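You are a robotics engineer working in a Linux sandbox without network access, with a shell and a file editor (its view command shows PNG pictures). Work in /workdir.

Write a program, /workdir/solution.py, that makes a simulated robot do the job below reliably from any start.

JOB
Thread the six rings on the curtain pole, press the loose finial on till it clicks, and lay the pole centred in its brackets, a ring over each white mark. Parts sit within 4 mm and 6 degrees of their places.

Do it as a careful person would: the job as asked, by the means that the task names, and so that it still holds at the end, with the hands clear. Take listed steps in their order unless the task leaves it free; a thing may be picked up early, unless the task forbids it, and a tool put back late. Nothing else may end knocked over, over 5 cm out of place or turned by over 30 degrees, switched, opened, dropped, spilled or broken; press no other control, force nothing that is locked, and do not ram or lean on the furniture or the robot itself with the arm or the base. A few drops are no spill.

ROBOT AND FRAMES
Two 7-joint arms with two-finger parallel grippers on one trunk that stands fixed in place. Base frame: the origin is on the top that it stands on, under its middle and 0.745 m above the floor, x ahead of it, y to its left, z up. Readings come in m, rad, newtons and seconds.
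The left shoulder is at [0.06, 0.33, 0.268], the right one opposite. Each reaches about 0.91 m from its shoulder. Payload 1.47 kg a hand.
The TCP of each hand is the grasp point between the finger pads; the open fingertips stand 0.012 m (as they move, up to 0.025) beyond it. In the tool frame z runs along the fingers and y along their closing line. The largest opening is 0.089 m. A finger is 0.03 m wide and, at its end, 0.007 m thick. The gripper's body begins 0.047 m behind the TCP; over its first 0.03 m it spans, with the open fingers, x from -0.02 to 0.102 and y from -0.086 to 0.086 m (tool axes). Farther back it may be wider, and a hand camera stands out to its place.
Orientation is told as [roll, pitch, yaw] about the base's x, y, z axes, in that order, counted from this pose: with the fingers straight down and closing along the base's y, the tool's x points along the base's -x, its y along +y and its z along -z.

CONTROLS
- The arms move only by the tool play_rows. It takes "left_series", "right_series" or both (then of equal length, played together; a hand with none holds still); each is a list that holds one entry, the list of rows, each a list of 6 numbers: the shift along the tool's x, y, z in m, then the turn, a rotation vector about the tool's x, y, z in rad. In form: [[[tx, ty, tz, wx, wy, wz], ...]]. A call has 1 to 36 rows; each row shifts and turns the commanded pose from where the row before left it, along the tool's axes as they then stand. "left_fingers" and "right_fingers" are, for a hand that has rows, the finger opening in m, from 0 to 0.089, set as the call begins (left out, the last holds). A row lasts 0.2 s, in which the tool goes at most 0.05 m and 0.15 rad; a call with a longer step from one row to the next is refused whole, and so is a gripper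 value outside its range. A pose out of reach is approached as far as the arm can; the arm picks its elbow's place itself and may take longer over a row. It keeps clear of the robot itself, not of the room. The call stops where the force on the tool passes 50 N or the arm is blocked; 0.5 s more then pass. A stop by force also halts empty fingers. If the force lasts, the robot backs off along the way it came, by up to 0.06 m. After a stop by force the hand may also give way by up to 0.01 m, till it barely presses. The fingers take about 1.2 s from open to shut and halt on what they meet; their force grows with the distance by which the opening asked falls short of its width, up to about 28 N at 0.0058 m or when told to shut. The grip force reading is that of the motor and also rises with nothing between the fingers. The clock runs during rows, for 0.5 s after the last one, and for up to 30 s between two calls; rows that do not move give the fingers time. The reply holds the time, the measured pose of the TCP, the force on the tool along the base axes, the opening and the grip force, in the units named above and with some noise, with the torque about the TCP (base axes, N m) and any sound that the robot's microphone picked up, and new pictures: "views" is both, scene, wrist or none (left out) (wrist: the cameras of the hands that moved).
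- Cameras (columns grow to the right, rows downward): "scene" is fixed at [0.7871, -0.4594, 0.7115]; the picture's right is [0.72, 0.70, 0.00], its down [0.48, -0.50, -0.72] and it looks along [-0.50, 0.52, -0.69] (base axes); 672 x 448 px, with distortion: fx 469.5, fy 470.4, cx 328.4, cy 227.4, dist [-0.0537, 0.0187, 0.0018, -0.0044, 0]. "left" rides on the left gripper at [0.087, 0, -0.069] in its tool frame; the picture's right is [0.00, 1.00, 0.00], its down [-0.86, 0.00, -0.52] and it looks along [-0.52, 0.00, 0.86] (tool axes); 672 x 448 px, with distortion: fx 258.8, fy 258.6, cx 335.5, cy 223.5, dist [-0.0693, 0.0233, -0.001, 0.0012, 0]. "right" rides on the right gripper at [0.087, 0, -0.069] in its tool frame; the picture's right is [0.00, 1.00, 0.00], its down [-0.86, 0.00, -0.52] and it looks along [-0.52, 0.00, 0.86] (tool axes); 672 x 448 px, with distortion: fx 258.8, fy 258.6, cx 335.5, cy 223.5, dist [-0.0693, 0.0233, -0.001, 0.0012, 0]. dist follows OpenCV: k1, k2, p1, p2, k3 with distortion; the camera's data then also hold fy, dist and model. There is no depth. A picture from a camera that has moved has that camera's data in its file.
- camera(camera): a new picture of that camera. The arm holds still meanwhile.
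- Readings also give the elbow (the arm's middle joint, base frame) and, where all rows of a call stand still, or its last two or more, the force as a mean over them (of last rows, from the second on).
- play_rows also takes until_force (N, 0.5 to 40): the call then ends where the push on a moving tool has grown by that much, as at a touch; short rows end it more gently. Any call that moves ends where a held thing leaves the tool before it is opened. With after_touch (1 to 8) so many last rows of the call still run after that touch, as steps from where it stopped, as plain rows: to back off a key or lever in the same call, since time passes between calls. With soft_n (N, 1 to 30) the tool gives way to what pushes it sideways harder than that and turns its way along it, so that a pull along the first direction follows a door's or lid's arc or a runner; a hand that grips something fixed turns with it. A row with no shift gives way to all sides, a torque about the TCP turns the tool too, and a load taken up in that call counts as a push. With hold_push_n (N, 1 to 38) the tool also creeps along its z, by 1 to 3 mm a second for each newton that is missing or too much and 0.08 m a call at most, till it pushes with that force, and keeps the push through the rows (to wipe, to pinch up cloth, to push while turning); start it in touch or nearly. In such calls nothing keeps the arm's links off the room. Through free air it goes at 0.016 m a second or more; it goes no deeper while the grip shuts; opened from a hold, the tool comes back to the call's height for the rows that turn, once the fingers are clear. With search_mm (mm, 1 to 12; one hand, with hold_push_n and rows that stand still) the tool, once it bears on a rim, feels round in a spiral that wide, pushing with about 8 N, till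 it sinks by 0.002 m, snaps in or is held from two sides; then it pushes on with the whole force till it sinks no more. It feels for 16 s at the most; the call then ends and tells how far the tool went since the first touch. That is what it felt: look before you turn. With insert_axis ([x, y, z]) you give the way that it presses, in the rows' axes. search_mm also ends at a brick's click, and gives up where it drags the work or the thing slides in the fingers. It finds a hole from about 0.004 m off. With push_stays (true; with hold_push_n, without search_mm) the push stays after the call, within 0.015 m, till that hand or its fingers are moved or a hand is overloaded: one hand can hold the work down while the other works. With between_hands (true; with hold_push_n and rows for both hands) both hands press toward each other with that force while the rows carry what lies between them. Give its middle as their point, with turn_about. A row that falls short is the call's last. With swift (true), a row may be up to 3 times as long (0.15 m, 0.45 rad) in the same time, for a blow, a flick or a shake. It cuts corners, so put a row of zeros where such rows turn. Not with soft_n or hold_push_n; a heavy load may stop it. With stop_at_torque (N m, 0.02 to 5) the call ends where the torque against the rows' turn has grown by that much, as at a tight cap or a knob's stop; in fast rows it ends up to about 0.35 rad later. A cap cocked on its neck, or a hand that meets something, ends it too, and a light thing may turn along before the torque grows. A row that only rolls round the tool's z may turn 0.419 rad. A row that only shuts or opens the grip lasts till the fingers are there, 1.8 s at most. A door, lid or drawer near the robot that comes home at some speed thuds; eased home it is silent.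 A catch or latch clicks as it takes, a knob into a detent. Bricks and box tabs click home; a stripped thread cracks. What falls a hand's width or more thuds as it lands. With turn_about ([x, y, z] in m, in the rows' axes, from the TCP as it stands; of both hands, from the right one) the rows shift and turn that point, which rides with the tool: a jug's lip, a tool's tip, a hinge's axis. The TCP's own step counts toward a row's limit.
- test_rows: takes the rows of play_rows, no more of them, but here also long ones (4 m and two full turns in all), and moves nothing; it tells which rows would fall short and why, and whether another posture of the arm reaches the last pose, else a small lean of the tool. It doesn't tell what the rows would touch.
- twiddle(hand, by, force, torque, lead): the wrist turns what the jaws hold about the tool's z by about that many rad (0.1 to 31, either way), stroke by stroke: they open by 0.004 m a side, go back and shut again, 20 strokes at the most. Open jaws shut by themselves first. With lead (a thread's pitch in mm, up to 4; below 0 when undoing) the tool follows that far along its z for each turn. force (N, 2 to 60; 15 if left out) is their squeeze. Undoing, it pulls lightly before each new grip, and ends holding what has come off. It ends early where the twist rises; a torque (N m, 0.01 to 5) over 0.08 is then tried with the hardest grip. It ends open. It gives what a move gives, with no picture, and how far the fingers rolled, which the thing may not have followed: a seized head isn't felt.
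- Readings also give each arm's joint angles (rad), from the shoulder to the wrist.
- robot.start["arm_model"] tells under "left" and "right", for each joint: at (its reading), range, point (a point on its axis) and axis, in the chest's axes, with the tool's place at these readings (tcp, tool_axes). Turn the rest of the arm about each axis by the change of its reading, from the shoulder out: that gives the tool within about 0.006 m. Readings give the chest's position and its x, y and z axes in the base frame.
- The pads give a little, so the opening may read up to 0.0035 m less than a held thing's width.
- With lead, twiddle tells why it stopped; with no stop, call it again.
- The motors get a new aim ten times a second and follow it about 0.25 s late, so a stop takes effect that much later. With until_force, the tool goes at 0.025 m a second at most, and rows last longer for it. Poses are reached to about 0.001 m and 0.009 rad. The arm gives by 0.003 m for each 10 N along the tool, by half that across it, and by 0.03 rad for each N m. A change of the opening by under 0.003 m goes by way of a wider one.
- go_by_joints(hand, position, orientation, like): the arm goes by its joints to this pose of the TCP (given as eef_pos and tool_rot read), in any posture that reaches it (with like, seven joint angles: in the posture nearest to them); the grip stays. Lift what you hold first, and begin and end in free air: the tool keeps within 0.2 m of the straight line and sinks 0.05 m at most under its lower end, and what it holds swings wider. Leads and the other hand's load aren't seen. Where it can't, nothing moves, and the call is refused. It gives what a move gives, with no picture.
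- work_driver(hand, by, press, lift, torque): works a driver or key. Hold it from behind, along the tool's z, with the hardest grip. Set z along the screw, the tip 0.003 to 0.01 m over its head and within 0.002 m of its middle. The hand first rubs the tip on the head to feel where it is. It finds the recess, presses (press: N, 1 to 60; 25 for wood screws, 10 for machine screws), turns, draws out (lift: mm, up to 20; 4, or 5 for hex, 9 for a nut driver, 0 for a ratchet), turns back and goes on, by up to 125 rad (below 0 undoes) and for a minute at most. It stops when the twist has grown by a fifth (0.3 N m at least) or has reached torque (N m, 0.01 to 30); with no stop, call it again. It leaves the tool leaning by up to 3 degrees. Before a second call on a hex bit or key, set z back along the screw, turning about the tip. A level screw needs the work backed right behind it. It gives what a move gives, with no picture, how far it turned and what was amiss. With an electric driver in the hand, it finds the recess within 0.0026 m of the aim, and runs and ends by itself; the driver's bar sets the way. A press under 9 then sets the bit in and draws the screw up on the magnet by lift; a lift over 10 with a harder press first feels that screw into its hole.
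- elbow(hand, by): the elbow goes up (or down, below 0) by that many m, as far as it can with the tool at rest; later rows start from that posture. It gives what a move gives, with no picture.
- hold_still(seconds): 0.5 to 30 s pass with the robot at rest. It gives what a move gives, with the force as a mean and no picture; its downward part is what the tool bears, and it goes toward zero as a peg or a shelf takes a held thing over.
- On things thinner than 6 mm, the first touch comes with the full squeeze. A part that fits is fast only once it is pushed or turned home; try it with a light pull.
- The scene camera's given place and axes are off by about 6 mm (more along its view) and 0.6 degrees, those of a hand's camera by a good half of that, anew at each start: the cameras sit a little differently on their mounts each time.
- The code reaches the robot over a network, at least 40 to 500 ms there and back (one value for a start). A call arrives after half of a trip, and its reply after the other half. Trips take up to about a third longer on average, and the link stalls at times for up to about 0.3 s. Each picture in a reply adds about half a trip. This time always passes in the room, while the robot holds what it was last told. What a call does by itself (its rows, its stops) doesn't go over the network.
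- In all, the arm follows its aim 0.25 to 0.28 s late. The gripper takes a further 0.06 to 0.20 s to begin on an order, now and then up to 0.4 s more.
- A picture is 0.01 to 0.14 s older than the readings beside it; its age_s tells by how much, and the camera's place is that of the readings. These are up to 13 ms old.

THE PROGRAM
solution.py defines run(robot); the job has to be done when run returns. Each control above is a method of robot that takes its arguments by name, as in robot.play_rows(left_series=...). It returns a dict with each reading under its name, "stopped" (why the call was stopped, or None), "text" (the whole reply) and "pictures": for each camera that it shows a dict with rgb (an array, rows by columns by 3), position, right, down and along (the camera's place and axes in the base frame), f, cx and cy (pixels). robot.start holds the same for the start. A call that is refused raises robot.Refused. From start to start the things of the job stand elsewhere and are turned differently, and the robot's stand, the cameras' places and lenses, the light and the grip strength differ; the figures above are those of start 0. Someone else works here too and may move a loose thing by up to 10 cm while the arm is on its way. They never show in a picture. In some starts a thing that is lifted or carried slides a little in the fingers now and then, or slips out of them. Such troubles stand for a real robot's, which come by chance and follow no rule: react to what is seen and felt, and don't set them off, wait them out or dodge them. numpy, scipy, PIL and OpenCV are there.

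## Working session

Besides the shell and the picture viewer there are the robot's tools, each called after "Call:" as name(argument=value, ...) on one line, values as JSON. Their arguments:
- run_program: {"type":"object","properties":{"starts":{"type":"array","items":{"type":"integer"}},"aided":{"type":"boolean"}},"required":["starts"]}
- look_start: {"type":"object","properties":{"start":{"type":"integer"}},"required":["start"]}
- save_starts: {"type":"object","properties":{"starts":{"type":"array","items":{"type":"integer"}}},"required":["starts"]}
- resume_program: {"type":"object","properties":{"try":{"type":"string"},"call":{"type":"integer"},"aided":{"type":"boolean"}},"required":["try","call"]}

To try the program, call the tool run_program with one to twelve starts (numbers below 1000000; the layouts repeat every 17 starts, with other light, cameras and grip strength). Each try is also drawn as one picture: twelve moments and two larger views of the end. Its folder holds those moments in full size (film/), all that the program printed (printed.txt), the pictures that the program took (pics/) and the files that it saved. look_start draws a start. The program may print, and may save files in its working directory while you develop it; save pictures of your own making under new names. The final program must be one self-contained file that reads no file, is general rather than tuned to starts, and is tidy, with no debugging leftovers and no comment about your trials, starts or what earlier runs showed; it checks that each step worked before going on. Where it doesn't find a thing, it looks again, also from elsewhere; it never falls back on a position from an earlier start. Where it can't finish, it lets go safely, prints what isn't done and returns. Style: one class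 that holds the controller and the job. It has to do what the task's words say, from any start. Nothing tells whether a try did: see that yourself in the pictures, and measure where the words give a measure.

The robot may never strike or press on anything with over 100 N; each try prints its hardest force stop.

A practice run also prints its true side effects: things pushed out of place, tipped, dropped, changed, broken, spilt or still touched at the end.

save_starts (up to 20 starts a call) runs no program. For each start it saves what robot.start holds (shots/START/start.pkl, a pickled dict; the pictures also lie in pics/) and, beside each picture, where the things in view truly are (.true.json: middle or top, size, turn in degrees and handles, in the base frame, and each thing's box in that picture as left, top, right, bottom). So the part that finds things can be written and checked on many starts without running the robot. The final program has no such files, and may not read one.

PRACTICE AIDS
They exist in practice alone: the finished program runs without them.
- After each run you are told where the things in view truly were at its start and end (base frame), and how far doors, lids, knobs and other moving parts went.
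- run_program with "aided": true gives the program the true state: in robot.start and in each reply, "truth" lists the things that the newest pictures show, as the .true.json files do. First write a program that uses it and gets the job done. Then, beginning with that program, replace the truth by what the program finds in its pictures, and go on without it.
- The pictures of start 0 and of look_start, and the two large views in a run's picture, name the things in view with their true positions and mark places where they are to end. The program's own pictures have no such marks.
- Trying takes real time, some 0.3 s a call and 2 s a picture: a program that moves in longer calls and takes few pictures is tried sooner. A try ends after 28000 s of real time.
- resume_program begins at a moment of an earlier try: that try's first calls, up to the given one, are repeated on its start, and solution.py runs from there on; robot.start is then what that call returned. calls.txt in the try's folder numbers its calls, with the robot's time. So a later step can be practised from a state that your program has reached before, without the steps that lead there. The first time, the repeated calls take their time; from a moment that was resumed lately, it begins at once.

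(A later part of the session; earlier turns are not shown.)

View /workdir/runs/061_start210/film.png

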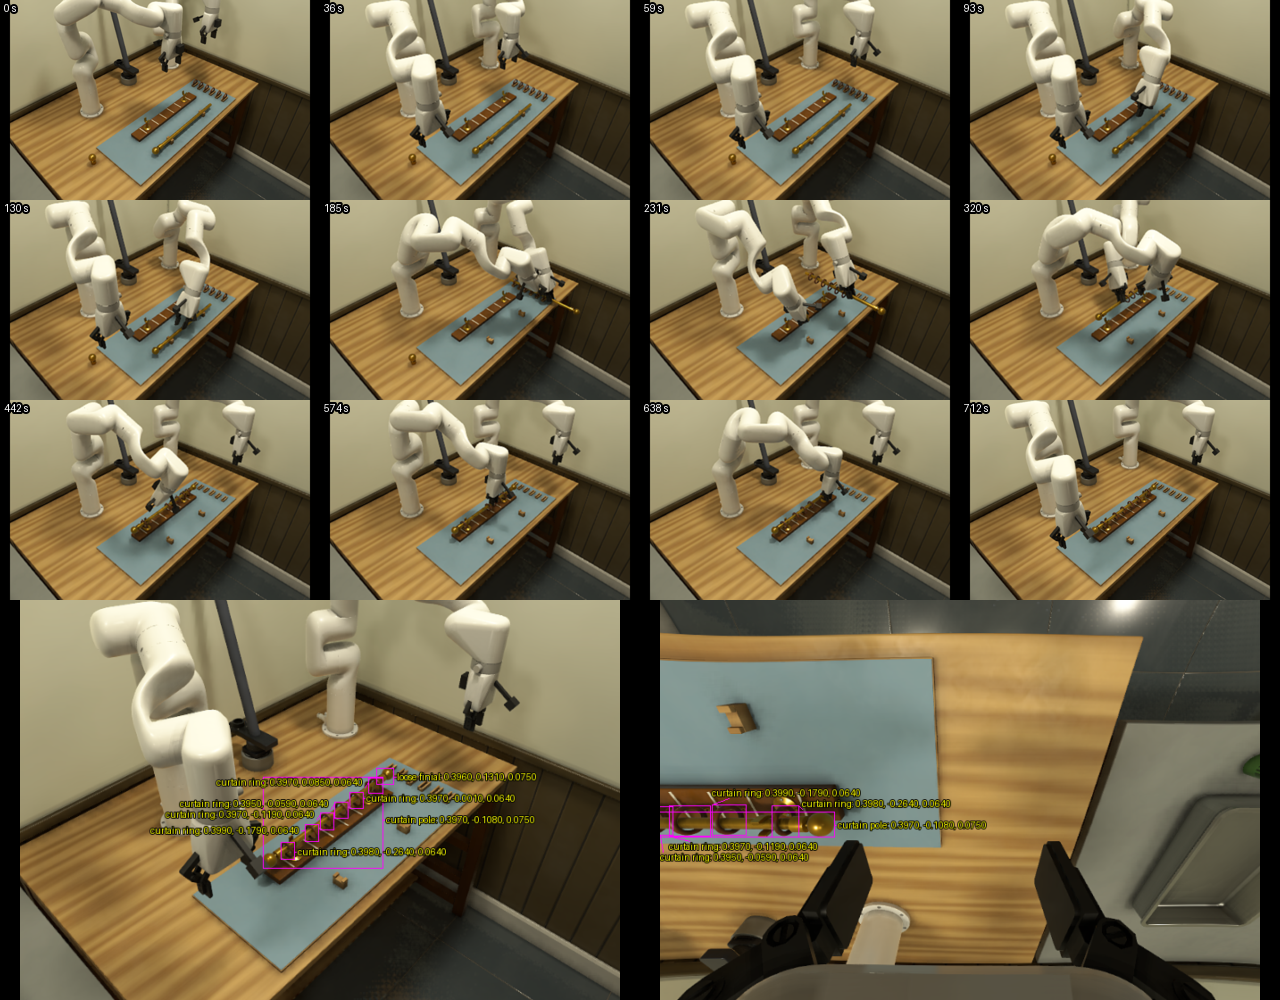

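Call:
run_program(starts=[224,225,226,227,228,229,230,231,232,233,234,235], aided=false)

```text
start 224: the program ran to its end; ended at 958 s after 561 calls; force stops 0; side effects: none; picture: runs/062_start224/film.png
truly, at the start (base frame, m): curtain pole middle [0.481, -0.159, 0.037], turned 180.0 degrees; curtain ring middle [0.5, 0.19, 0.034], turned 0.0 degrees; curtain ring middle [0.458, 0.19, 0.034], turned 0.0 degrees; curtain ring middle [0.416, 0.19, 0.034], turned 0.0 degrees; curtain ring middle [0.374, 0.19, 0.034], turned 0.0 degrees; curtain ring middle [0.332, 0.19, 0.034], turned 0.0 degrees; curtain ring middle [0.29, 0.19, 0.034], turned 0.0 degrees; loose finial middle [0.284, -0.431, 0.037], turned -26.0 degrees; curtain batten middle [0.345, -0.14, 0.049], turned 90.0 degrees; blue work board middle [0.395, -0.14, 0.018], turned 90.0 degrees
truly, at the end (base frame, m): curtain pole middle [0.347, -0.157, 0.075], turned -180.0 degrees; curtain ring middle [0.348, -0.316, 0.064], turned -90.0 degrees; curtain ring middle [0.348, -0.231, 0.064], turned -89.0 degrees; curtain ring middle [0.349, -0.17, 0.064], turned -89.0 degrees; curtain ring middle [0.349, -0.111, 0.064], turned -90.0 degrees; curtain ring middle [0.348, -0.05, 0.064], turned -90.0 degrees; curtain ring middle [0.347, 0.035, 0.064], turned -89.0 degrees; loose finial middle [0.347, 0.082, 0.075], turned 0.0 degrees
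Done: the pole lies centred in its brackets, with a ring over each mark.

start 225: the program ran to its end; ended at 799 s after 547 calls; force stops 0; side effects: none; picture: runs/062_start225/film.png
truly, at the start (base frame, m): curtain pole middle [0.531, -0.109, 0.037], turned 180.0 degrees; curtain ring middle [0.55, 0.24, 0.034], turned 0.0 degrees; curtain ring middle [0.508, 0.24, 0.034], turned 0.0 degrees; curtain ring middle [0.466, 0.24, 0.034], turned 0.0 degrees; curtain ring middle [0.424, 0.24, 0.034], turned 0.0 degrees; curtain ring middle [0.382, 0.24, 0.034], turned 0.0 degrees; curtain ring middle [0.34, 0.24, 0.034], turned 0.0 degrees; loose finial middle [0.48, -0.377, 0.037], turned 145.0 degrees; blue work board middle [0.445, -0.09, 0.018], turned 90.0 degrees; curtain batten middle [0.395, -0.09, 0.049], turned 90.0 degrees
truly, at the end (base frame, m): curtain pole middle [0.396, -0.11, 0.075], turned 180.0 degrees; curtain ring middle [0.397, -0.265, 0.064], turned -89.0 degrees; curtain ring middle [0.398, -0.18, 0.064], turned -90.0 degrees; curtain ring middle [0.397, -0.12, 0.064], turned -90.0 degrees; curtain ring middle [0.398, -0.06, 0.064], turned -90.0 degrees; curtain ring middle [0.396, -0.001, 0.064], turned -89.0 degrees; curtain ring middle [0.397, 0.086, 0.064], turned -91.0 degrees; loose finial middle [0.397, 0.129, 0.075], turned 180.0 degrees
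Done: the pole lies centred in its brackets, with a ring over each mark.

start 226: the program ran to its end; ended at 650 s after 491 calls; force stops 0; side effects: none; picture: runs/062_start226/film.png
truly, at the start (base frame, m): curtain pole middle [0.531, -0.159, 0.037], turned 180.0 degrees; curtain ring middle [0.55, 0.19, 0.034], turned 0.0 degrees; curtain ring middle [0.508, 0.19, 0.034], turned 0.0 degrees; curtain ring middle [0.466, 0.19, 0.034], turned 0.0 degrees; curtain ring middle [0.424, 0.19, 0.034], turned 0.0 degrees; curtain ring middle [0.382, 0.19, 0.034], turned 0.0 degrees; curtain ring middle [0.34, 0.19, 0.034], turned 0.0 degrees; loose finial middle [0.534, -0.444, 0.037], turned -83.0 degrees; curtain batten middle [0.395, -0.14, 0.049], turned 90.0 degrees; blue work board middle [0.445, -0.14, 0.018], turned 90.0 degrees
truly, at the end (base frame, m): curtain pole middle [0.397, -0.157, 0.075], turned 180.0 degrees; curtain ring middle [0.398, -0.315, 0.064], turned -91.0 degrees; curtain ring middle [0.397, -0.231, 0.064], turned -90.0 degrees; curtain ring middle [0.396, -0.17, 0.064], turned -90.0 degrees; curtain ring middle [0.398, -0.109, 0.064], turned -90.0 degrees; curtain ring middle [0.398, -0.051, 0.064], turned -90.0 degrees; curtain ring middle [0.397, 0.034, 0.064], turned -89.0 degrees; loose finial middle [0.397, 0.082, 0.075], turned 180.0 degrees
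Done: the pole lies centred in its brackets, with a ring over each mark.

start 227: the program ran to its end; ended at 701 s after 514 calls; force stops 0; side effects: none; picture: runs/062_start227/film.png
truly, at the start (base frame, m): curtain pole middle [0.531, -0.109, 0.037], turned 180.0 degrees; curtain ring middle [0.55, 0.24, 0.034], turned 0.0 degrees; curtain ring middle [0.508, 0.24, 0.034], turned 0.0 degrees; curtain ring middle [0.466, 0.24, 0.034], turned 0.0 degrees; curtain ring middle [0.424, 0.24, 0.034], turned 0.0 degrees; curtain ring middle [0.382, 0.24, 0.034], turned 0.0 degrees; curtain ring middle [0.34, 0.24, 0.034], turned 0.0 degrees; loose finial middle [0.356, -0.538, 0.028], turned -49.0 degrees; curtain batten middle [0.395, -0.09, 0.049], turned 90.0 degrees; blue work board middle [0.445, -0.09, 0.018], turned 90.0 degrees
truly, at the end (base frame, m): curtain pole middle [0.395, -0.108, 0.075], turned -180.0 degrees; curtain ring middle [0.397, -0.265, 0.064], turned -91.0 degrees; curtain ring middle [0.396, -0.18, 0.064], turned -91.0 degrees; curtain ring middle [0.395, -0.121, 0.064], turned -91.0 degrees; curtain ring middle [0.394, -0.06, 0.064], turned -90.0 degrees; curtain ring middle [0.394, -0.001, 0.064], turned -90.0 degrees; curtain ring middle [0.394, 0.084, 0.064], turned -89.0 degrees; loose finial middle [0.395, 0.131, 0.075], turned 0.0 degrees
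Done: the pole lies centred in its brackets, with a ring over each mark.

start 228: the program ran to its end; ended at 703 s after 515 calls; force stops 0; side effects: none; picture: runs/062_start228/film.png
truly, at the start (base frame, m): curtain pole middle [0.481, -0.109, 0.037], turned 180.0 degrees; curtain ring middle [0.5, 0.24, 0.034], turned 0.0 degrees; curtain ring middle [0.458, 0.24, 0.034], turned 0.0 degrees; curtain ring middle [0.416, 0.24, 0.034], turned 0.0 degrees; curtain ring middle [0.374, 0.24, 0.034], turned 0.0 degrees; curtain ring middle [0.332, 0.24, 0.034], turned 0.0 degrees; curtain ring middle [0.29, 0.24, 0.034], turned 0.0 degrees; loose finial middle [0.392, -0.375, 0.037], turned -173.0 degrees; curtain batten middle [0.345, -0.09, 0.049], turned 90.0 degrees; blue work board middle [0.395, -0.09, 0.018], turned 90.0 degrees
truly, at the end (base frame, m): curtain pole middle [0.346, -0.107, 0.075], turned 180.0 degrees; curtain ring middle [0.347, -0.264, 0.064], turned -91.0 degrees; curtain ring middle [0.347, -0.181, 0.064], turned -90.0 degrees; curtain ring middle [0.347, -0.119, 0.064], turned -90.0 degrees; curtain ring middle [0.345, -0.061, 0.064], turned -90.0 degrees; curtain ring middle [0.346, 0.001, 0.064], turned -91.0 degrees; curtain ring middle [0.346, 0.084, 0.064], turned -90.0 degrees; loose finial middle [0.347, 0.132, 0.075], turned 180.0 degrees
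Done: the pole lies centred in its brackets, with a ring over each mark.

start 229: the program ran to its end; ended at 757 s after 552 calls; force stops 0; side effects: none; picture: runs/062_start229/film.png
truly, at the start (base frame, m): curtain pole middle [0.531, -0.159, 0.037], turned 180.0 degrees; curtain ring middle [0.55, 0.19, 0.034], turned 0.0 degrees; curtain ring middle [0.508, 0.19, 0.034], turned 0.0 degrees; curtain ring middle [0.466, 0.19, 0.034], turned 0.0 degrees; curtain ring middle [0.424, 0.19, 0.034], turned 0.0 degrees; curtain ring middle [0.382, 0.19, 0.034], turned 0.0 degrees; curtain ring middle [0.34, 0.19, 0.034], turned 0.0 degrees; loose finial middle [0.315, -0.216, 0.037], turned 178.0 degrees; curtain batten middle [0.395, -0.14, 0.049], turned 90.0 degrees; blue work board middle [0.445, -0.14, 0.018], turned 90.0 degrees
truly, at the end (base frame, m): curtain pole middle [0.395, -0.159, 0.075], turned 180.0 degrees; curtain ring middle [0.394, -0.315, 0.064], turned -91.0 degrees; curtain ring middle [0.397, -0.23, 0.064], turned -91.0 degrees; curtain ring middle [0.394, -0.17, 0.064], turned -90.0 degrees; curtain ring middle [0.394, -0.109, 0.064], turned -89.0 degrees; curtain ring middle [0.394, -0.05, 0.064], turned -90.0 degrees; curtain ring middle [0.394, 0.035, 0.064], turned -89.0 degrees; loose finial middle [0.395, 0.079, 0.075], turned -180.0 degrees
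Done: the pole lies centred in its brackets, with a ring over each mark.

start 230: the program ran to its end; ended at 931 s after 521 calls; force stops 0; side effects: none; picture: runs/062_start230/film.png
truly, at the start (base frame, m): curtain pole middle [0.481, -0.209, 0.037], turned 180.0 degrees; curtain ring middle [0.5, 0.14, 0.034], turned 0.0 degrees; curtain ring middle [0.458, 0.14, 0.034], turned 0.0 degrees; curtain ring middle [0.416, 0.14, 0.034], turned 0.0 degrees; curtain ring middle [0.374, 0.14, 0.034], turned 0.0 degrees; curtain ring middle [0.332, 0.14, 0.034], turned 0.0 degrees; curtain ring middle [0.29, 0.14, 0.034], turned 0.0 degrees; loose finial middle [0.451, -0.478, 0.037], turned 176.0 degrees; curtain batten middle [0.345, -0.19, 0.049], turned 90.0 degrees; blue work board middle [0.395, -0.19, 0.018], turned 90.0 degrees
truly, at the end (base frame, m): curtain pole middle [0.345, -0.208, 0.075], turned -180.0 degrees; curtain ring middle [0.344, -0.365, 0.064], turned -90.0 degrees; curtain ring middle [0.344, -0.279, 0.064], turned -90.0 degrees; curtain ring middle [0.344, -0.22, 0.064], turned -89.0 degrees; curtain ring middle [0.344, -0.16, 0.064], turned -89.0 degrees; curtain ring middle [0.344, -0.101, 0.064], turned -90.0 degrees; curtain ring middle [0.344, -0.016, 0.064], turned -89.0 degrees; loose finial middle [0.345, 0.031, 0.075], turned 0.0 degrees
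Setback: the left hand lost what it held.
Setback: the right hand lost what it held.
Done: the pole lies centred in its brackets, with a ring over each mark.

start 231: the program ran to its end; ended at 678 s after 469 calls; force stops 0; side effects: none; picture: runs/062_start231/film.png
truly, at the start (base frame, m): curtain pole middle [0.481, -0.159, 0.037], turned 180.0 degrees; curtain ring middle [0.5, 0.19, 0.034], turned 0.0 degrees; curtain ring middle [0.458, 0.19, 0.034], turned 0.0 degrees; curtain ring middle [0.416, 0.19, 0.034], turned 0.0 degrees; curtain ring middle [0.374, 0.19, 0.034], turned 0.0 degrees; curtain ring middle [0.332, 0.19, 0.034], turned 0.0 degrees; curtain ring middle [0.29, 0.19, 0.034], turned 0.0 degrees; loose finial middle [0.401, -0.561, 0.015], turned 13.0 degrees; curtain batten middle [0.345, -0.14, 0.049], turned 90.0 degrees; blue work board middle [0.395, -0.14, 0.018], turned 90.0 degrees
truly, at the end (base frame, m): curtain pole middle [0.346, -0.157, 0.075], turned 180.0 degrees; curtain ring middle [0.345, -0.314, 0.064], turned -92.0 degrees; curtain ring middle [0.347, -0.231, 0.064], turned -91.0 degrees; curtain ring middle [0.348, -0.17, 0.064], turned -90.0 degrees; curtain ring middle [0.347, -0.111, 0.064], turned -91.0 degrees; curtain ring middle [0.347, -0.05, 0.064], turned -90.0 degrees; curtain ring middle [0.348, 0.036, 0.064], turned -90.0 degrees; loose finial middle [0.347, 0.081, 0.075], turned 0.0 degrees
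Done: the pole lies centred in its brackets, with a ring over each mark.

start 232: the program ran to its end; ended at 818 s after 490 calls; force stops 0; side effects: none; picture: runs/062_start232/film.png
truly, at the start (base frame, m): curtain pole middle [0.481, -0.209, 0.037], turned 180.0 degrees; curtain ring middle [0.5, 0.14, 0.034], turned 0.0 degrees; curtain ring middle [0.458, 0.14, 0.034], turned 0.0 degrees; curtain ring middle [0.416, 0.14, 0.034], turned 0.0 degrees; curtain ring middle [0.374, 0.14, 0.034], turned 0.0 degrees; curtain ring middle [0.332, 0.14, 0.034], turned 0.0 degrees; curtain ring middle [0.29, 0.14, 0.034], turned 0.0 degrees; loose finial middle [0.416, -0.378, 0.037], turned -31.0 degrees; curtain batten middle [0.345, -0.19, 0.049], turned 90.0 degrees; blue work board middle [0.395, -0.19, 0.018], turned 90.0 degrees
truly, at the end (base frame, m): curtain pole middle [0.345, -0.208, 0.075], turned -180.0 degrees; curtain ring middle [0.345, -0.366, 0.064], turned -91.0 degrees; curtain ring middle [0.345, -0.28, 0.064], turned -91.0 degrees; curtain ring middle [0.345, -0.221, 0.064], turned -90.0 degrees; curtain ring middle [0.346, -0.16, 0.064], turned -90.0 degrees; curtain ring middle [0.346, -0.1, 0.064], turned -90.0 degrees; curtain ring middle [0.346, -0.016, 0.064], turned -91.0 degrees; loose finial middle [0.345, 0.031, 0.075], turned 0.0 degrees
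Done: the pole lies centred in its brackets, with a ring over each mark.

start 233: the program ran to its end; ended at 811 s after 621 calls; force stops 0; side effects: none; picture: runs/062_start233/film.png
truly, at the start (base frame, m): curtain pole middle [0.481, -0.109, 0.037], turned 180.0 degrees; curtain ring middle [0.5, 0.24, 0.034], turned 0.0 degrees; curtain ring middle [0.458, 0.24, 0.034], turned 0.0 degrees; curtain ring middle [0.416, 0.24, 0.034], turned 0.0 degrees; curtain ring middle [0.374, 0.24, 0.034], turned 0.0 degrees; curtain ring middle [0.332, 0.24, 0.034], turned 0.0 degrees; curtain ring middle [0.29, 0.24, 0.034], turned 0.0 degrees; loose finial middle [0.353, -0.439, 0.037], turned -96.0 degrees; curtain batten middle [0.345, -0.09, 0.049], turned 90.0 degrees; blue work board middle [0.395, -0.09, 0.018], turned 90.0 degrees
truly, at the end (base frame, m): curtain pole middle [0.346, -0.11, 0.075], turned 180.0 degrees; curtain ring middle [0.344, -0.264, 0.064], turned -92.0 degrees; curtain ring middle [0.347, -0.18, 0.064], turned -89.0 degrees; curtain ring middle [0.347, -0.121, 0.064], turned -92.0 degrees; curtain ring middle [0.348, -0.06, 0.064], turned -91.0 degrees; curtain ring middle [0.345, -0.001, 0.064], turned -90.0 degrees; curtain ring middle [0.345, 0.085, 0.064], turned -91.0 degrees; loose finial middle [0.347, 0.129, 0.075], turned 180.0 degrees
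Done: the pole lies centred in its brackets, with a ring over each mark.

start 234: the program ran to its end; ended at 701 s after 499 calls; force stops 0; side effects: none; picture: runs/062_start234/film.png
truly, at the start (base frame, m): curtain pole middle [0.531, -0.159, 0.037], turned 180.0 degrees; curtain ring middle [0.55, 0.19, 0.034], turned 0.0 degrees; curtain ring middle [0.508, 0.19, 0.034], turned 0.0 degrees; curtain ring middle [0.466, 0.19, 0.034], turned 0.0 degrees; curtain ring middle [0.424, 0.19, 0.034], turned 0.0 degrees; curtain ring middle [0.382, 0.19, 0.034], turned 0.0 degrees; curtain ring middle [0.34, 0.19, 0.034], turned 0.0 degrees; loose finial middle [0.324, -0.292, 0.037], turned 61.0 degrees; curtain batten middle [0.395, -0.14, 0.049], turned 90.0 degrees; blue work board middle [0.445, -0.14, 0.018], turned 90.0 degrees
truly, at the end (base frame, m): curtain pole middle [0.395, -0.16, 0.075], turned 180.0 degrees; curtain ring middle [0.394, -0.315, 0.064], turned -89.0 degrees; curtain ring middle [0.394, -0.229, 0.064], turned -91.0 degrees; curtain ring middle [0.394, -0.17, 0.064], turned -90.0 degrees; curtain ring middle [0.394, -0.11, 0.064], turned -90.0 degrees; curtain ring middle [0.396, -0.051, 0.064], turned -89.0 degrees; curtain ring middle [0.395, 0.034, 0.064], turned -90.0 degrees; loose finial middle [0.396, 0.079, 0.075], turned 0.0 degrees
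Done: the pole lies centred in its brackets, with a ring over each mark.

start 235: the program ran to its end; ended at 716 s after 522 calls; force stops 0; side effects: none; picture: runs/062_start235/film.png
truly, at the start (base frame, m): curtain pole middle [0.431, -0.159, 0.037], turned 180.0 degrees; curtain ring middle [0.45, 0.19, 0.034], turned 0.0 degrees; curtain ring middle [0.408, 0.19, 0.034], turned 0.0 degrees; curtain ring middle [0.366, 0.19, 0.034], turned 0.0 degrees; curtain ring middle [0.324, 0.19, 0.034], turned 0.0 degrees; curtain ring middle [0.282, 0.19, 0.034], turned 0.0 degrees; curtain ring middle [0.24, 0.19, 0.034], turned 0.0 degrees; loose finial middle [0.408, -0.508, 0.037], turned -85.0 degrees; blue work board middle [0.345, -0.14, 0.018], turned 90.0 degrees; curtain batten middle [0.295, -0.14, 0.049], turned 90.0 degrees
truly, at the end (base frame, m): curtain pole middle [0.295, -0.158, 0.075], turned 180.0 degrees; curtain ring middle [0.296, -0.315, 0.064], turned -91.0 degrees; curtain ring middle [0.295, -0.231, 0.064], turned -91.0 degrees; curtain ring middle [0.295, -0.17, 0.064], turned -92.0 degrees; curtain ring middle [0.296, -0.11, 0.064], turned -90.0 degrees; curtain ring middle [0.296, -0.05, 0.064], turned -91.0 degrees; curtain ring middle [0.297, 0.034, 0.064], turned -91.0 degrees; loose finial middle [0.296, 0.081, 0.075], turned 180.0 degrees
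Done: the pole lies centred in its brackets, with a ring over each mark.
```

View /workdir/runs/062_start230/film.png

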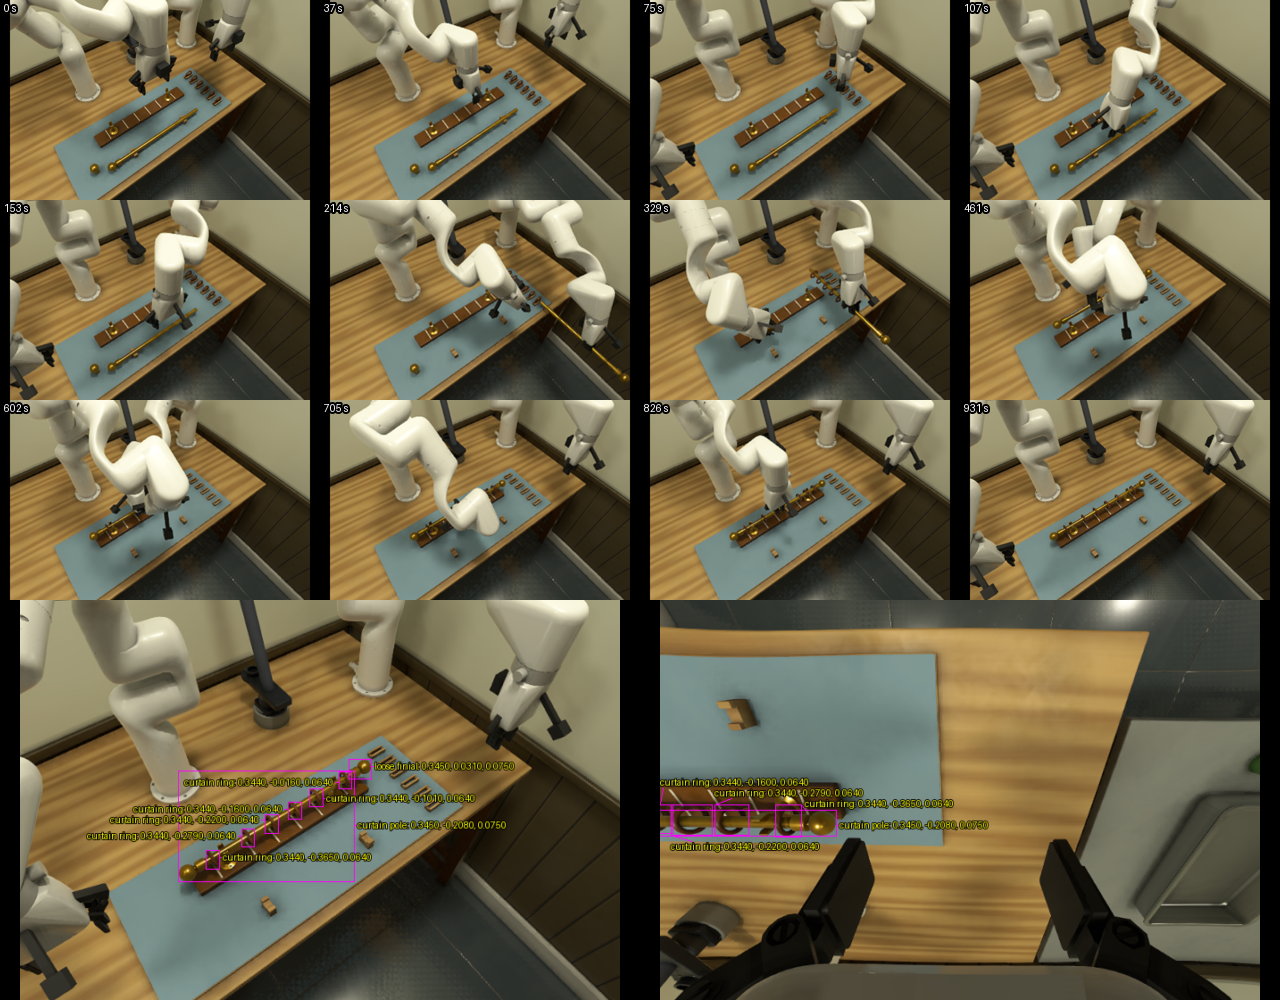

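View /workdir/runs/062_start224/film.png

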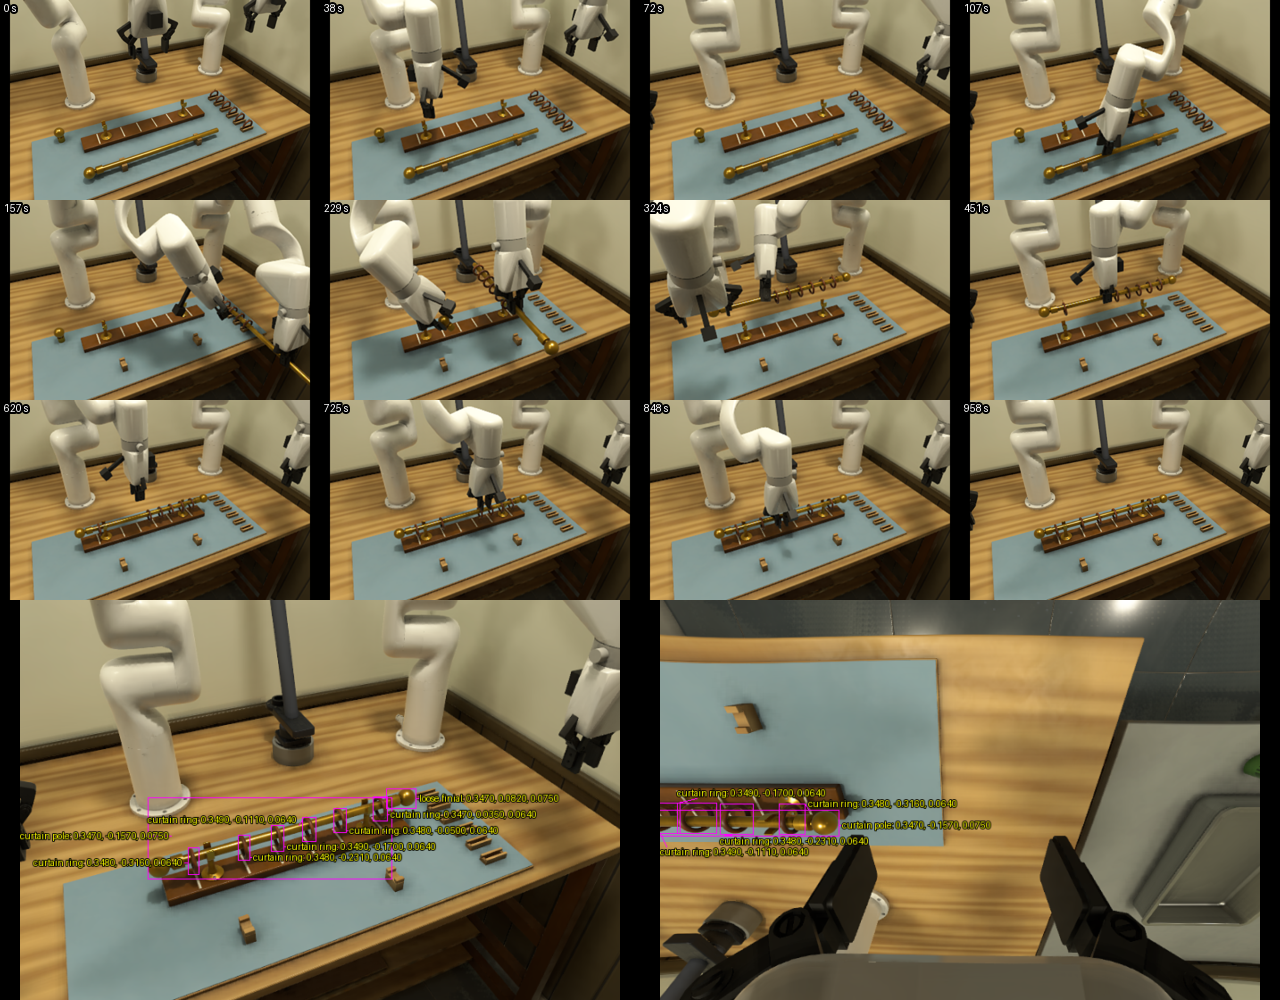

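```bash
cd /workdir; ls runs/062_start230/pics | wc -l; ls runs/062_start230/pics | head -100 | tr '\n' ' '; ls runs/062_start230/film
```

```text
210
000_left.json 000_left.png 000_right.json 000_right.png 000_scene.json 000_scene.png 006_right.json 006_right.png 009_right.json 009_right.png 016_right.json 016_right.png 021_right.json 021_right.png 025_right.json 025_right.png 035_left.json 035_left.png 041_left.json 041_left.png 045_left.json 045_left.png 049_left.json 049_left.png 057_left.json 057_left.png 061_left.json 061_left.png 065_left.json 065_left.png 068_left.json 068_left.png 071_left.json 071_left.png 073_left.json 073_left.png 079_left.json 079_left.png 098_left.json 098_left.png 101_left.json 101_left.png 105_left.json 105_left.png 108_left.json 108_left.png 111_left.json 111_left.png 113_left.json 113_left.png 118_left.json 118_left.png 136_right.json 136_right.png 137_left.json 137_left.png 139_right.json 139_right.png 140_left.json 140_left.png 145_right.json 145_right.png 147_right.json 147_right.png 148_left.json 148_left.png 153_right.json 153_right.png 155_right.json 155_right.png 156_left.json 156_left.png 161_right.json 161_right.png 163_right.json 163_right.png 164_left.json 164_left.png 169_right.json 169_right.png 173_right.json 173_right.png 177_right.json 177_right.png 179_right.json 179_right.png 185_right.json 185_right.png 195_right.json 195_right.png 197_right.json 197_right.png 199_right.json 199_right.png 207_right.json 207_right.png 224_right.json 224_right.png 225_left.json 225_left.png 00_0s.png
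01_37s.png
02_75s.png
03_107s.png
04_153s.png
05_214s.png
06_329s.png
07_461s.png
08_602s.png
09_705s.png
10_826s.png
11_931s.png
```

```bash
cd /workdir && ls runs/062_start230/pics | grep png | tr '\n' ' '; echo; cat dev/sheet.py; grep -n "lost what" solution.py; sed -n 1375,1450p solution.py
```

```text
000_left.png 000_right.png 000_scene.png 006_right.png 009_right.png 016_right.png 021_right.png 025_right.png 035_left.png 041_left.png 045_left.png 049_left.png 057_left.png 061_left.png 065_left.png 068_left.png 071_left.png 073_left.png 079_left.png 098_left.png 101_left.png 105_left.png 108_left.png 111_left.png 113_left.png 118_left.png 136_right.png 137_left.png 139_right.png 140_left.png 145_right.png 147_right.png 148_left.png 153_right.png 155_right.png 156_left.png 161_right.png 163_right.png 164_left.png 169_right.png 173_right.png 177_right.png 179_right.png 185_right.png 195_right.png 197_right.png 199_right.png 207_right.png 224_right.png 225_left.png 229_right.png 230_left.png 243_left.png 245_right.png 248_right.png 251_left.png 253_right.png 255_right.png 287_right.png 290_right.png 291_left.png 293_right.png 294_left.png 306_right.png 309_right.png 311_right.png 313_right.png 315_right.png 317_right.png 320_right.png 337_right.png 339_right.png 341_right.png 343_right.png 346_right.png 348_right.png 351_right.png 360_left.png 372_right.png 375_right.png 376_left.png 378_right.png 379_left.png 391_right.png 393_right.png 395_right.png 397_right.png 399_right.png 401_right.png 404_right.png 409_right.png 454_right.png 456_right.png 458_right.png 460_right.png 462_right.png 464_right.png 468_right.png 559_right.png 561_right.png 563_right.png 565_right.png 567_right.png 569_right.png 573_right.png 
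import sys; sys.path.insert(0,'dev')
from ov import *
run=sys.argv[1]; ims=[]
for n in map(int,sys.argv[2:]):
    f=pics(run,n,n)[0]; im=cv2.resize(cv2.imread(f)[...,::-1],(448,299),interpolation=cv2.INTER_AREA).copy()
    cv2.putText(im,'%d %s'%(n,f.split('_')[-1][0]),(4,18),0,.6,(255,0,0),2); ims.append(im)
save([ims[i:i+3] for i in range(0,len(ims),3)])
622:                raise RuntimeError(f'the {hand} hand lost what it held')
        slack = 1 if self.ring_passes < 3 else 1.5
        rolls *= self.ring_passes < 8
        errors = np.abs([(ring.y - y, ring.yaw, ring.skew, roll) for ring, y, roll in zip(rings, MARKS, rolls)])
        amiss = np.flatnonzero((errors > slack * vec(0.0018, 3 * DEG, 4.5 * DEG, 3.2 * DEG)).any(1))
        self.ring_passes += 1
        self.set_rings(rings, MARKS, np.clip(-rolls, -35 * DEG, 35 * DEG), amiss)
        return not len(amiss)

    # ------------------------------------------------------------ the whole job

    def next_step(self):
        """Do the first step that is still open. True once the job is done."""
        if not self.mounts:
            self.survey()
        elif self.ring_places is None:
            self.thread_rings()
        elif self.laid:
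            return self.arrange()
        elif not self.held[LEFT]:
            self.park(RIGHT)
            self.find_rings(self.find_pole(), 2)
            self.take_pole()
        elif self.capped:
            self.lay_pole()
        elif self.held[RIGHT]:
            self.press_finial()
        else:
            self.take_finial()
        return False

    def attempt(self, step, *arguments):
        """Do a step and return its result; a setback is reported and counted instead."""
        try:
            return step(*arguments)
        except RuntimeError as setback:
            print(f'Setback: {setback}.')
            self.setbacks[str(setback).split(' (')[0]] += 1
            return None

    def clear_hand(self, hand):
        if not self.held[hand] and self.readings[hand + '_width'] < 0.02:
            self.set_fingers(hand, 0.03)
        self.park(hand)

    def hopeless(self):
        """Whether things have gone wrong too often. What slips is picked up again oftener than a stop is risked."""
        limits = {setback: 9 if 'lost' in setback else 2 if 'stopped' in setback else 4 for setback in self.setbacks}
        return self.setbacks.total() > 20 or any(count > limits[kind] for kind, count in self.setbacks.items())

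    def give_up(self):
        """Put down what the hands hold and tell what is not done."""
        for hand, put_down in ((RIGHT, self.put_finial_down), (LEFT, self.put_pole_down)):
            if self.held[hand]:
                self.attempt(put_down)
            if self.batten is not None:
                self.attempt(self.clear_hand, hand)
        parts = {'threading the rings': self.ring_places is not None, 'pressing the finial on': self.capped,
                 'laying the pole in its brackets': self.laid, 'centring the pole and its rings': False}
        print('Not done: ' + ', '.join(part for part, done in parts.items() if not done) + '.')

    def run(self):
        for _ in range(70):
            done = self.attempt(self.next_step)
            if done is not False and self.batten is not None:
                for hand in (RIGHT, LEFT):
                    self.attempt(self.clear_hand, hand)
            if done:
                print('Done: the pole lies centred in its brackets, with a ring over each mark.')
                return
            if self.hopeless():
                break
        self.give_up()


def run(robot):
    CurtainPoleJob(robot).run()
```

```bash
cd /workdir && python3 dev/sheet.py runs/062_start230 79 98 105 169 179 185 195 207 224; grep -n "def save" -A8 dev/ov.py; awk '$1>=79 && $1<=98 || $1>=179 && $1<=225' runs/062_start230/calls.txt | tr '\n' ';'
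```

```text
26:def save(rows,f='tmp/a.png'):
27-    rows=[np.hstack(r) for r in rows]; w=max(r.shape[1] for r in rows)
28-    cv2.imwrite(f,np.vstack([np.pad(r,((0,0),(0,w-r.shape[1]),(0,0))) for r in rows])[...,::-1])
29-def job_at(run,n):
30-    from arms import load
31-    k,c,a=load('runs/'+run); i=list(k).index(n)
32-    job=CurtainPoleJob(SimpleNamespace(start={})); vars(job).update(state(run,n-1))
33-    for j,h in enumerate((LEFT,RIGHT)):
34-        job.readings.update({h+'_eef_pos':a[i,j,:3],h+'_tool_rot':a[i,j,3:6],h+'_width':.016})
79 141.2 s camera;80 143.6 s play_rows;81 145.9 s play_rows;82 146.4 s camera;83 148.5 s play_rows;84 150.5 s play_rows;85 150.9 s camera;86 153.2 s play_rows;87 153.7 s camera;88 155.6 s play_rows;89 156.1 s camera;90 158.8 s play_rows;91 161.4 s play_rows;92 163.2 s play_rows;93 163.6 s camera;94 165.4 s play_rows;95 166.8 s play_rows;96 168.1 s play_rows;97 171.1 s play_rows;98 172.9 s play_rows;179 324.6 s play_rows;180 326.0 s elbow;181 328.1 s play_rows;182 329.4 s elbow;183 331.7 s play_rows;184 333.2 s elbow;185 335.2 s play_rows;186 335.6 s camera;187 336.3 s camera;188 338.0 s play_rows;189 340.6 s play_rows;190 343.3 s play_rows;191 343.8 s camera;192 344.4 s camera;193 349.3 s play_rows;194 351.5 s play_rows;195 353.9 s play_rows;196 356.2 s play_rows;197 358.6 s play_rows;198 361.2 s play_rows;199 363.6 s play_rows;200 364.8 s elbow;201 367.2 s play_rows;202 369.8 s play_rows;203 370.2 s camera;204 372.1 s play_rows;205 372.7 s camera;206 374.4 s elbow;207 376.3 s play_rows;208 376.7 s camera;209 378.9 s play_rows;210 380.6 s play_rows;211 381.1 s camera;212 383.8 s play_rows;213 384.2 s camera;214 386.4 s play_rows;215 386.9 s camera;216 393.3 s play_rows;217 396.0 s play_rows;218 398.0 s play_rows;219 399.3 s play_rows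;220 400.7 s play_rows;221 405.7 s play_rows;222 407.5 s play_rows;223 409.3 s play_rows;224 411.0 s play_rows;225 412.8 s play_rows;Traceback (most recent call last):
  File "/workdir/dev/sheet.py", line 5, in <module>
    f=pics(run,n,n)[0]; im=cv2.resize(cv2.imread(f)[...,::-1],(448,299),interpolation=cv2.INTER_AREA).copy()
      ~~~~^^^^^^^^^
  File "/workdir/dev/ov.py", line 10, in pics
    cs=[int(l.split()[0]) for l in open(f'runs/{run}/calls.txt') if l.strip().endswith('camera')]
                                   ~~~~^^^^^^^^^^^^^^^^^^^^^^^^^
FileNotFoundError: [Errno 2] No such file or directory: 'runs/runs/062_start230/calls.txt'
```

```bash
cd /workdir && cat > tmp/s230.py <<'E'
import cv2, numpy as np, glob
names=['057_left','061_left','169_right','179_right','185_right','195_right','199_right','207_right','224_right','229_right','287_right','290_right','306_right','337_right','372_right','391_right']
ims=[]
for n in names:
    im=cv2.resize(cv2.imread(f'runs/062_start230/pics/{n}.png'),(336,224),interpolation=cv2.INTER_AREA)
    cv2.putText(im,n,(4,18),0,.6,(0,0,255),2); ims.append(im)
cv2.imwrite('tmp/a230.png',np.vstack([np.hstack(ims[i:i+4]) for i in range(0,16,4)]))
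E
python3 tmp/s230.py
```

```text
(no output)
```

View /workdir/tmp/a230.png

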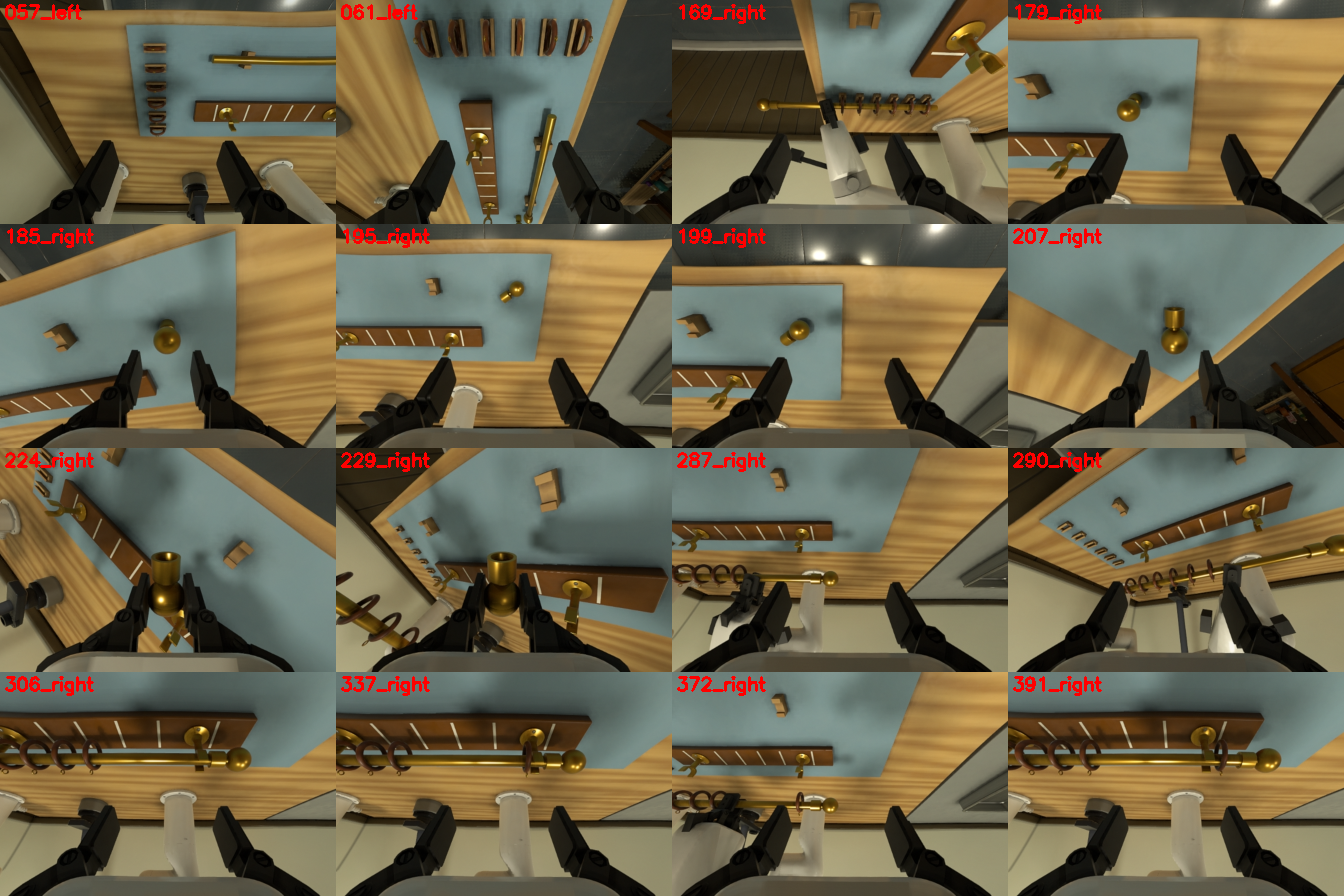

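```bash
cd /workdir && ls runs/061_start210/pics | tail -4; tail -2 runs/062_start224/calls.txt; tail -2 runs/061_start210/calls.txt; cat shots/0/pics/*scene.true.json 2>/dev/null | head -40; grep -n "def lay_pole" -A48 solution.py
```

```text
550_right.json
550_right.png
554_right.json
554_right.png
560 956.4 s play_rows
561 957.7 s play_rows
506 711.0 s play_rows
507 712.0 s play_rows
{"time_s": 0.0, "things": [{"name": "curtain pole", "centre": [0.431, -0.109, 0.037], "size": [0.034, 0.034, 0.458], "yaw": 180.0, "tilt": 90, "foot_top_z": [0.017, 0.057], "box": [210, 243, 401, 407]}, {"name": "curtain ring", "centre": [0.45, 0.24, 0.034], "size": [0.007, 0.043, 0.051], "yaw": 0.0, "tilt": 180, "foot_top_z": [0.009, 0.06], "box": [433, 213, 445, 233]}, {"name": "curtain ring", "centre": [0.408, 0.24, 0.034], "size": [0.007, 0.043, 0.051], "yaw": 0.0, "tilt": 180, "foot_top_z": [0.009, 0.06], "box": [416, 204, 429, 223]}, {"name": "curtain ring", "centre": [0.366, 0.24, 0.034], "size": [0.007, 0.043, 0.051], "yaw": 0.0, "tilt": 180, "foot_top_z": [0.009, 0.06], "box": [401, 196, 414, 214]}, {"name": "curtain ring", "centre": [0.324, 0.24, 0.034], "size": [0.007, 0.043, 0.051], "yaw": 0.0, "tilt": 180, "foot_top_z": [0.009, 0.06], "box": [386, 187, 399, 205]}, {"name": "curtain ring", "centre": [0.282, 0.24, 0.034], "size": [0.007, 0.043, 0.051], "yaw": 0.0, "tilt": 180, "foot_top_z": [0.009, 0.06], "box": [372, 179, 385, 197]}, {"name": "curtain ring", "centre": [0.24, 0.24, 0.034], "size": [0.007, 0.043, 0.051], "yaw": 0.0, "tilt": 180, "foot_top_z": [0.009, 0.06], "box": [358, 172, 371, 189]}, {"name": "loose finial", "centre": [0.21, -0.149, 0.037], "size": [0.034, 0.034, 0.056], "yaw": 146.0, "tilt": 0, "foot_top_z": [0.009, 0.065], "box": [213, 248, 231, 275]}, {"name":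 "blue work board", "centre": [0.345, -0.09, 0.018], "size": [0.78, 0.3, 0.036], "yaw": 90.0, "tilt": 0, "foot_top_z": [0.0, 0.036], "box": [60, 171, 469, 464]}, {"name": "curtain batten", "centre": [0.295, -0.09, 0.049], "size": [0.46, 0.06, 0.079], "yaw": 90.0, "tilt": 0, "foot_top_z": [0.009, 0.088], "box": [165, 207, 364, 360]}]}1249:    def lay_pole(self):
1250-        """Lower the pole into the brackets so that no ring comes down on one."""
1251-        self.park(RIGHT)
1252-        self.hold_pole_along(0)
1253-        self.carry(self.at(0, 0, 0.17), self.heading() @ Y, 0.015)
1254-        views = [self.look_over(RIGHT, (0.24, -0.25, 0.29), 180, -22),
1255-                 self.look_over(RIGHT, (0.24, -0.06, 0.29), 155, -25), self.look(LEFT)]
1256-        self.check_batten(views[:2])
1257-        rings = fit_rings(views[:2], self.measure_held_pole(views))
1258-        places = [ring.place for ring in rings if ring.score > 0.25]
1259-        if places:
1260-            self.note_rings(places)
1261-        for end in (1, -1):
1262-            if (end * self.ring_places > 0.12).sum() > 3 and not self.gathered:
1263-                self.gather_rings(end)
1264-                return
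1265-        shift, along = choose_shift(self.ring_places, self.failed_shifts), self.heading() @ Y
1266-        self.carry(self.at(0, shift, SEAT + 0.06), along, 0.012)
1267-        self.measure_held_pole([self.look(RIGHT), self.look(LEFT)])
1268-        if self.carry(self.at(0, shift, SEAT + 0.024), along, 0.005, touch=3, exact=True):
1269-            self.carry(self.at(0, shift, SEAT), along, 0.002, touch=6)
1270-        if self.pole.origin[2] > SEAT + 0.006:
1271-            self.failed_shifts.append(shift)
1272-            self.carry(self.at(0, shift, SEAT + 0.06), along, 0.01)
1273-            raise RuntimeError('the pole came down on something')
1274-        self.laid = True
1275-        self.release(LEFT, 0.034)
1276-        self.park(LEFT)
1277-
1278-    def inspect(self):
1279-        """Measure batten, pole and rings in the brackets from the front."""
1280-        views = [self.look_over(RIGHT, (0.13, y, 0.19), 180, -28) for y in (-0.105, 0.0, 0.105)]
1281-        views += [self.look_over(RIGHT, (0.13, y, 0.11), 180, -50) for y in (0.075, 0.0, -0.075)]
1282-        views.append(self.look_over(RIGHT, (0.03, 0.0, 0.3)))
1283-        self.check_batten(views)
1284-        pole = fit_pole(views, body(self.at(0, 0, SEAT), self.heading() @ Y), CAPPED_END)
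1285-        seats = np.array([self.at(0, y, SEAT) for y in (-FORK, FORK)])
1286-        if pole is None or norm(np.cross(seats - pole.origin, pole.axis)).max() > 0.004:
1287-            self.laid = False
1288-            raise RuntimeError('the pole is not seated in its brackets')
1289-        self.pole = pole
1290-        rings = self.find_rings(views, len(MARKS))
1291-        fit_eyelets([self.loose_brass(view, 0.001) for view in views], rings)
1292-        self.pole = body(self.at(0, self.place_of(pole.origin)[1], SEAT), self.heading() @ Y)
1293-        for ring in rings:
1294-            ring.y = self.place_of(ring.origin)[1]
1295-            ring.skew = np.arccos(min(ring.axis @ pole.axis, 1))
1296-            ring.yaw = np.arctan(-(ring.axis @ self.heading() @ X) / (ring.axis @ self.heading() @ Y))
1297-        return rings
```

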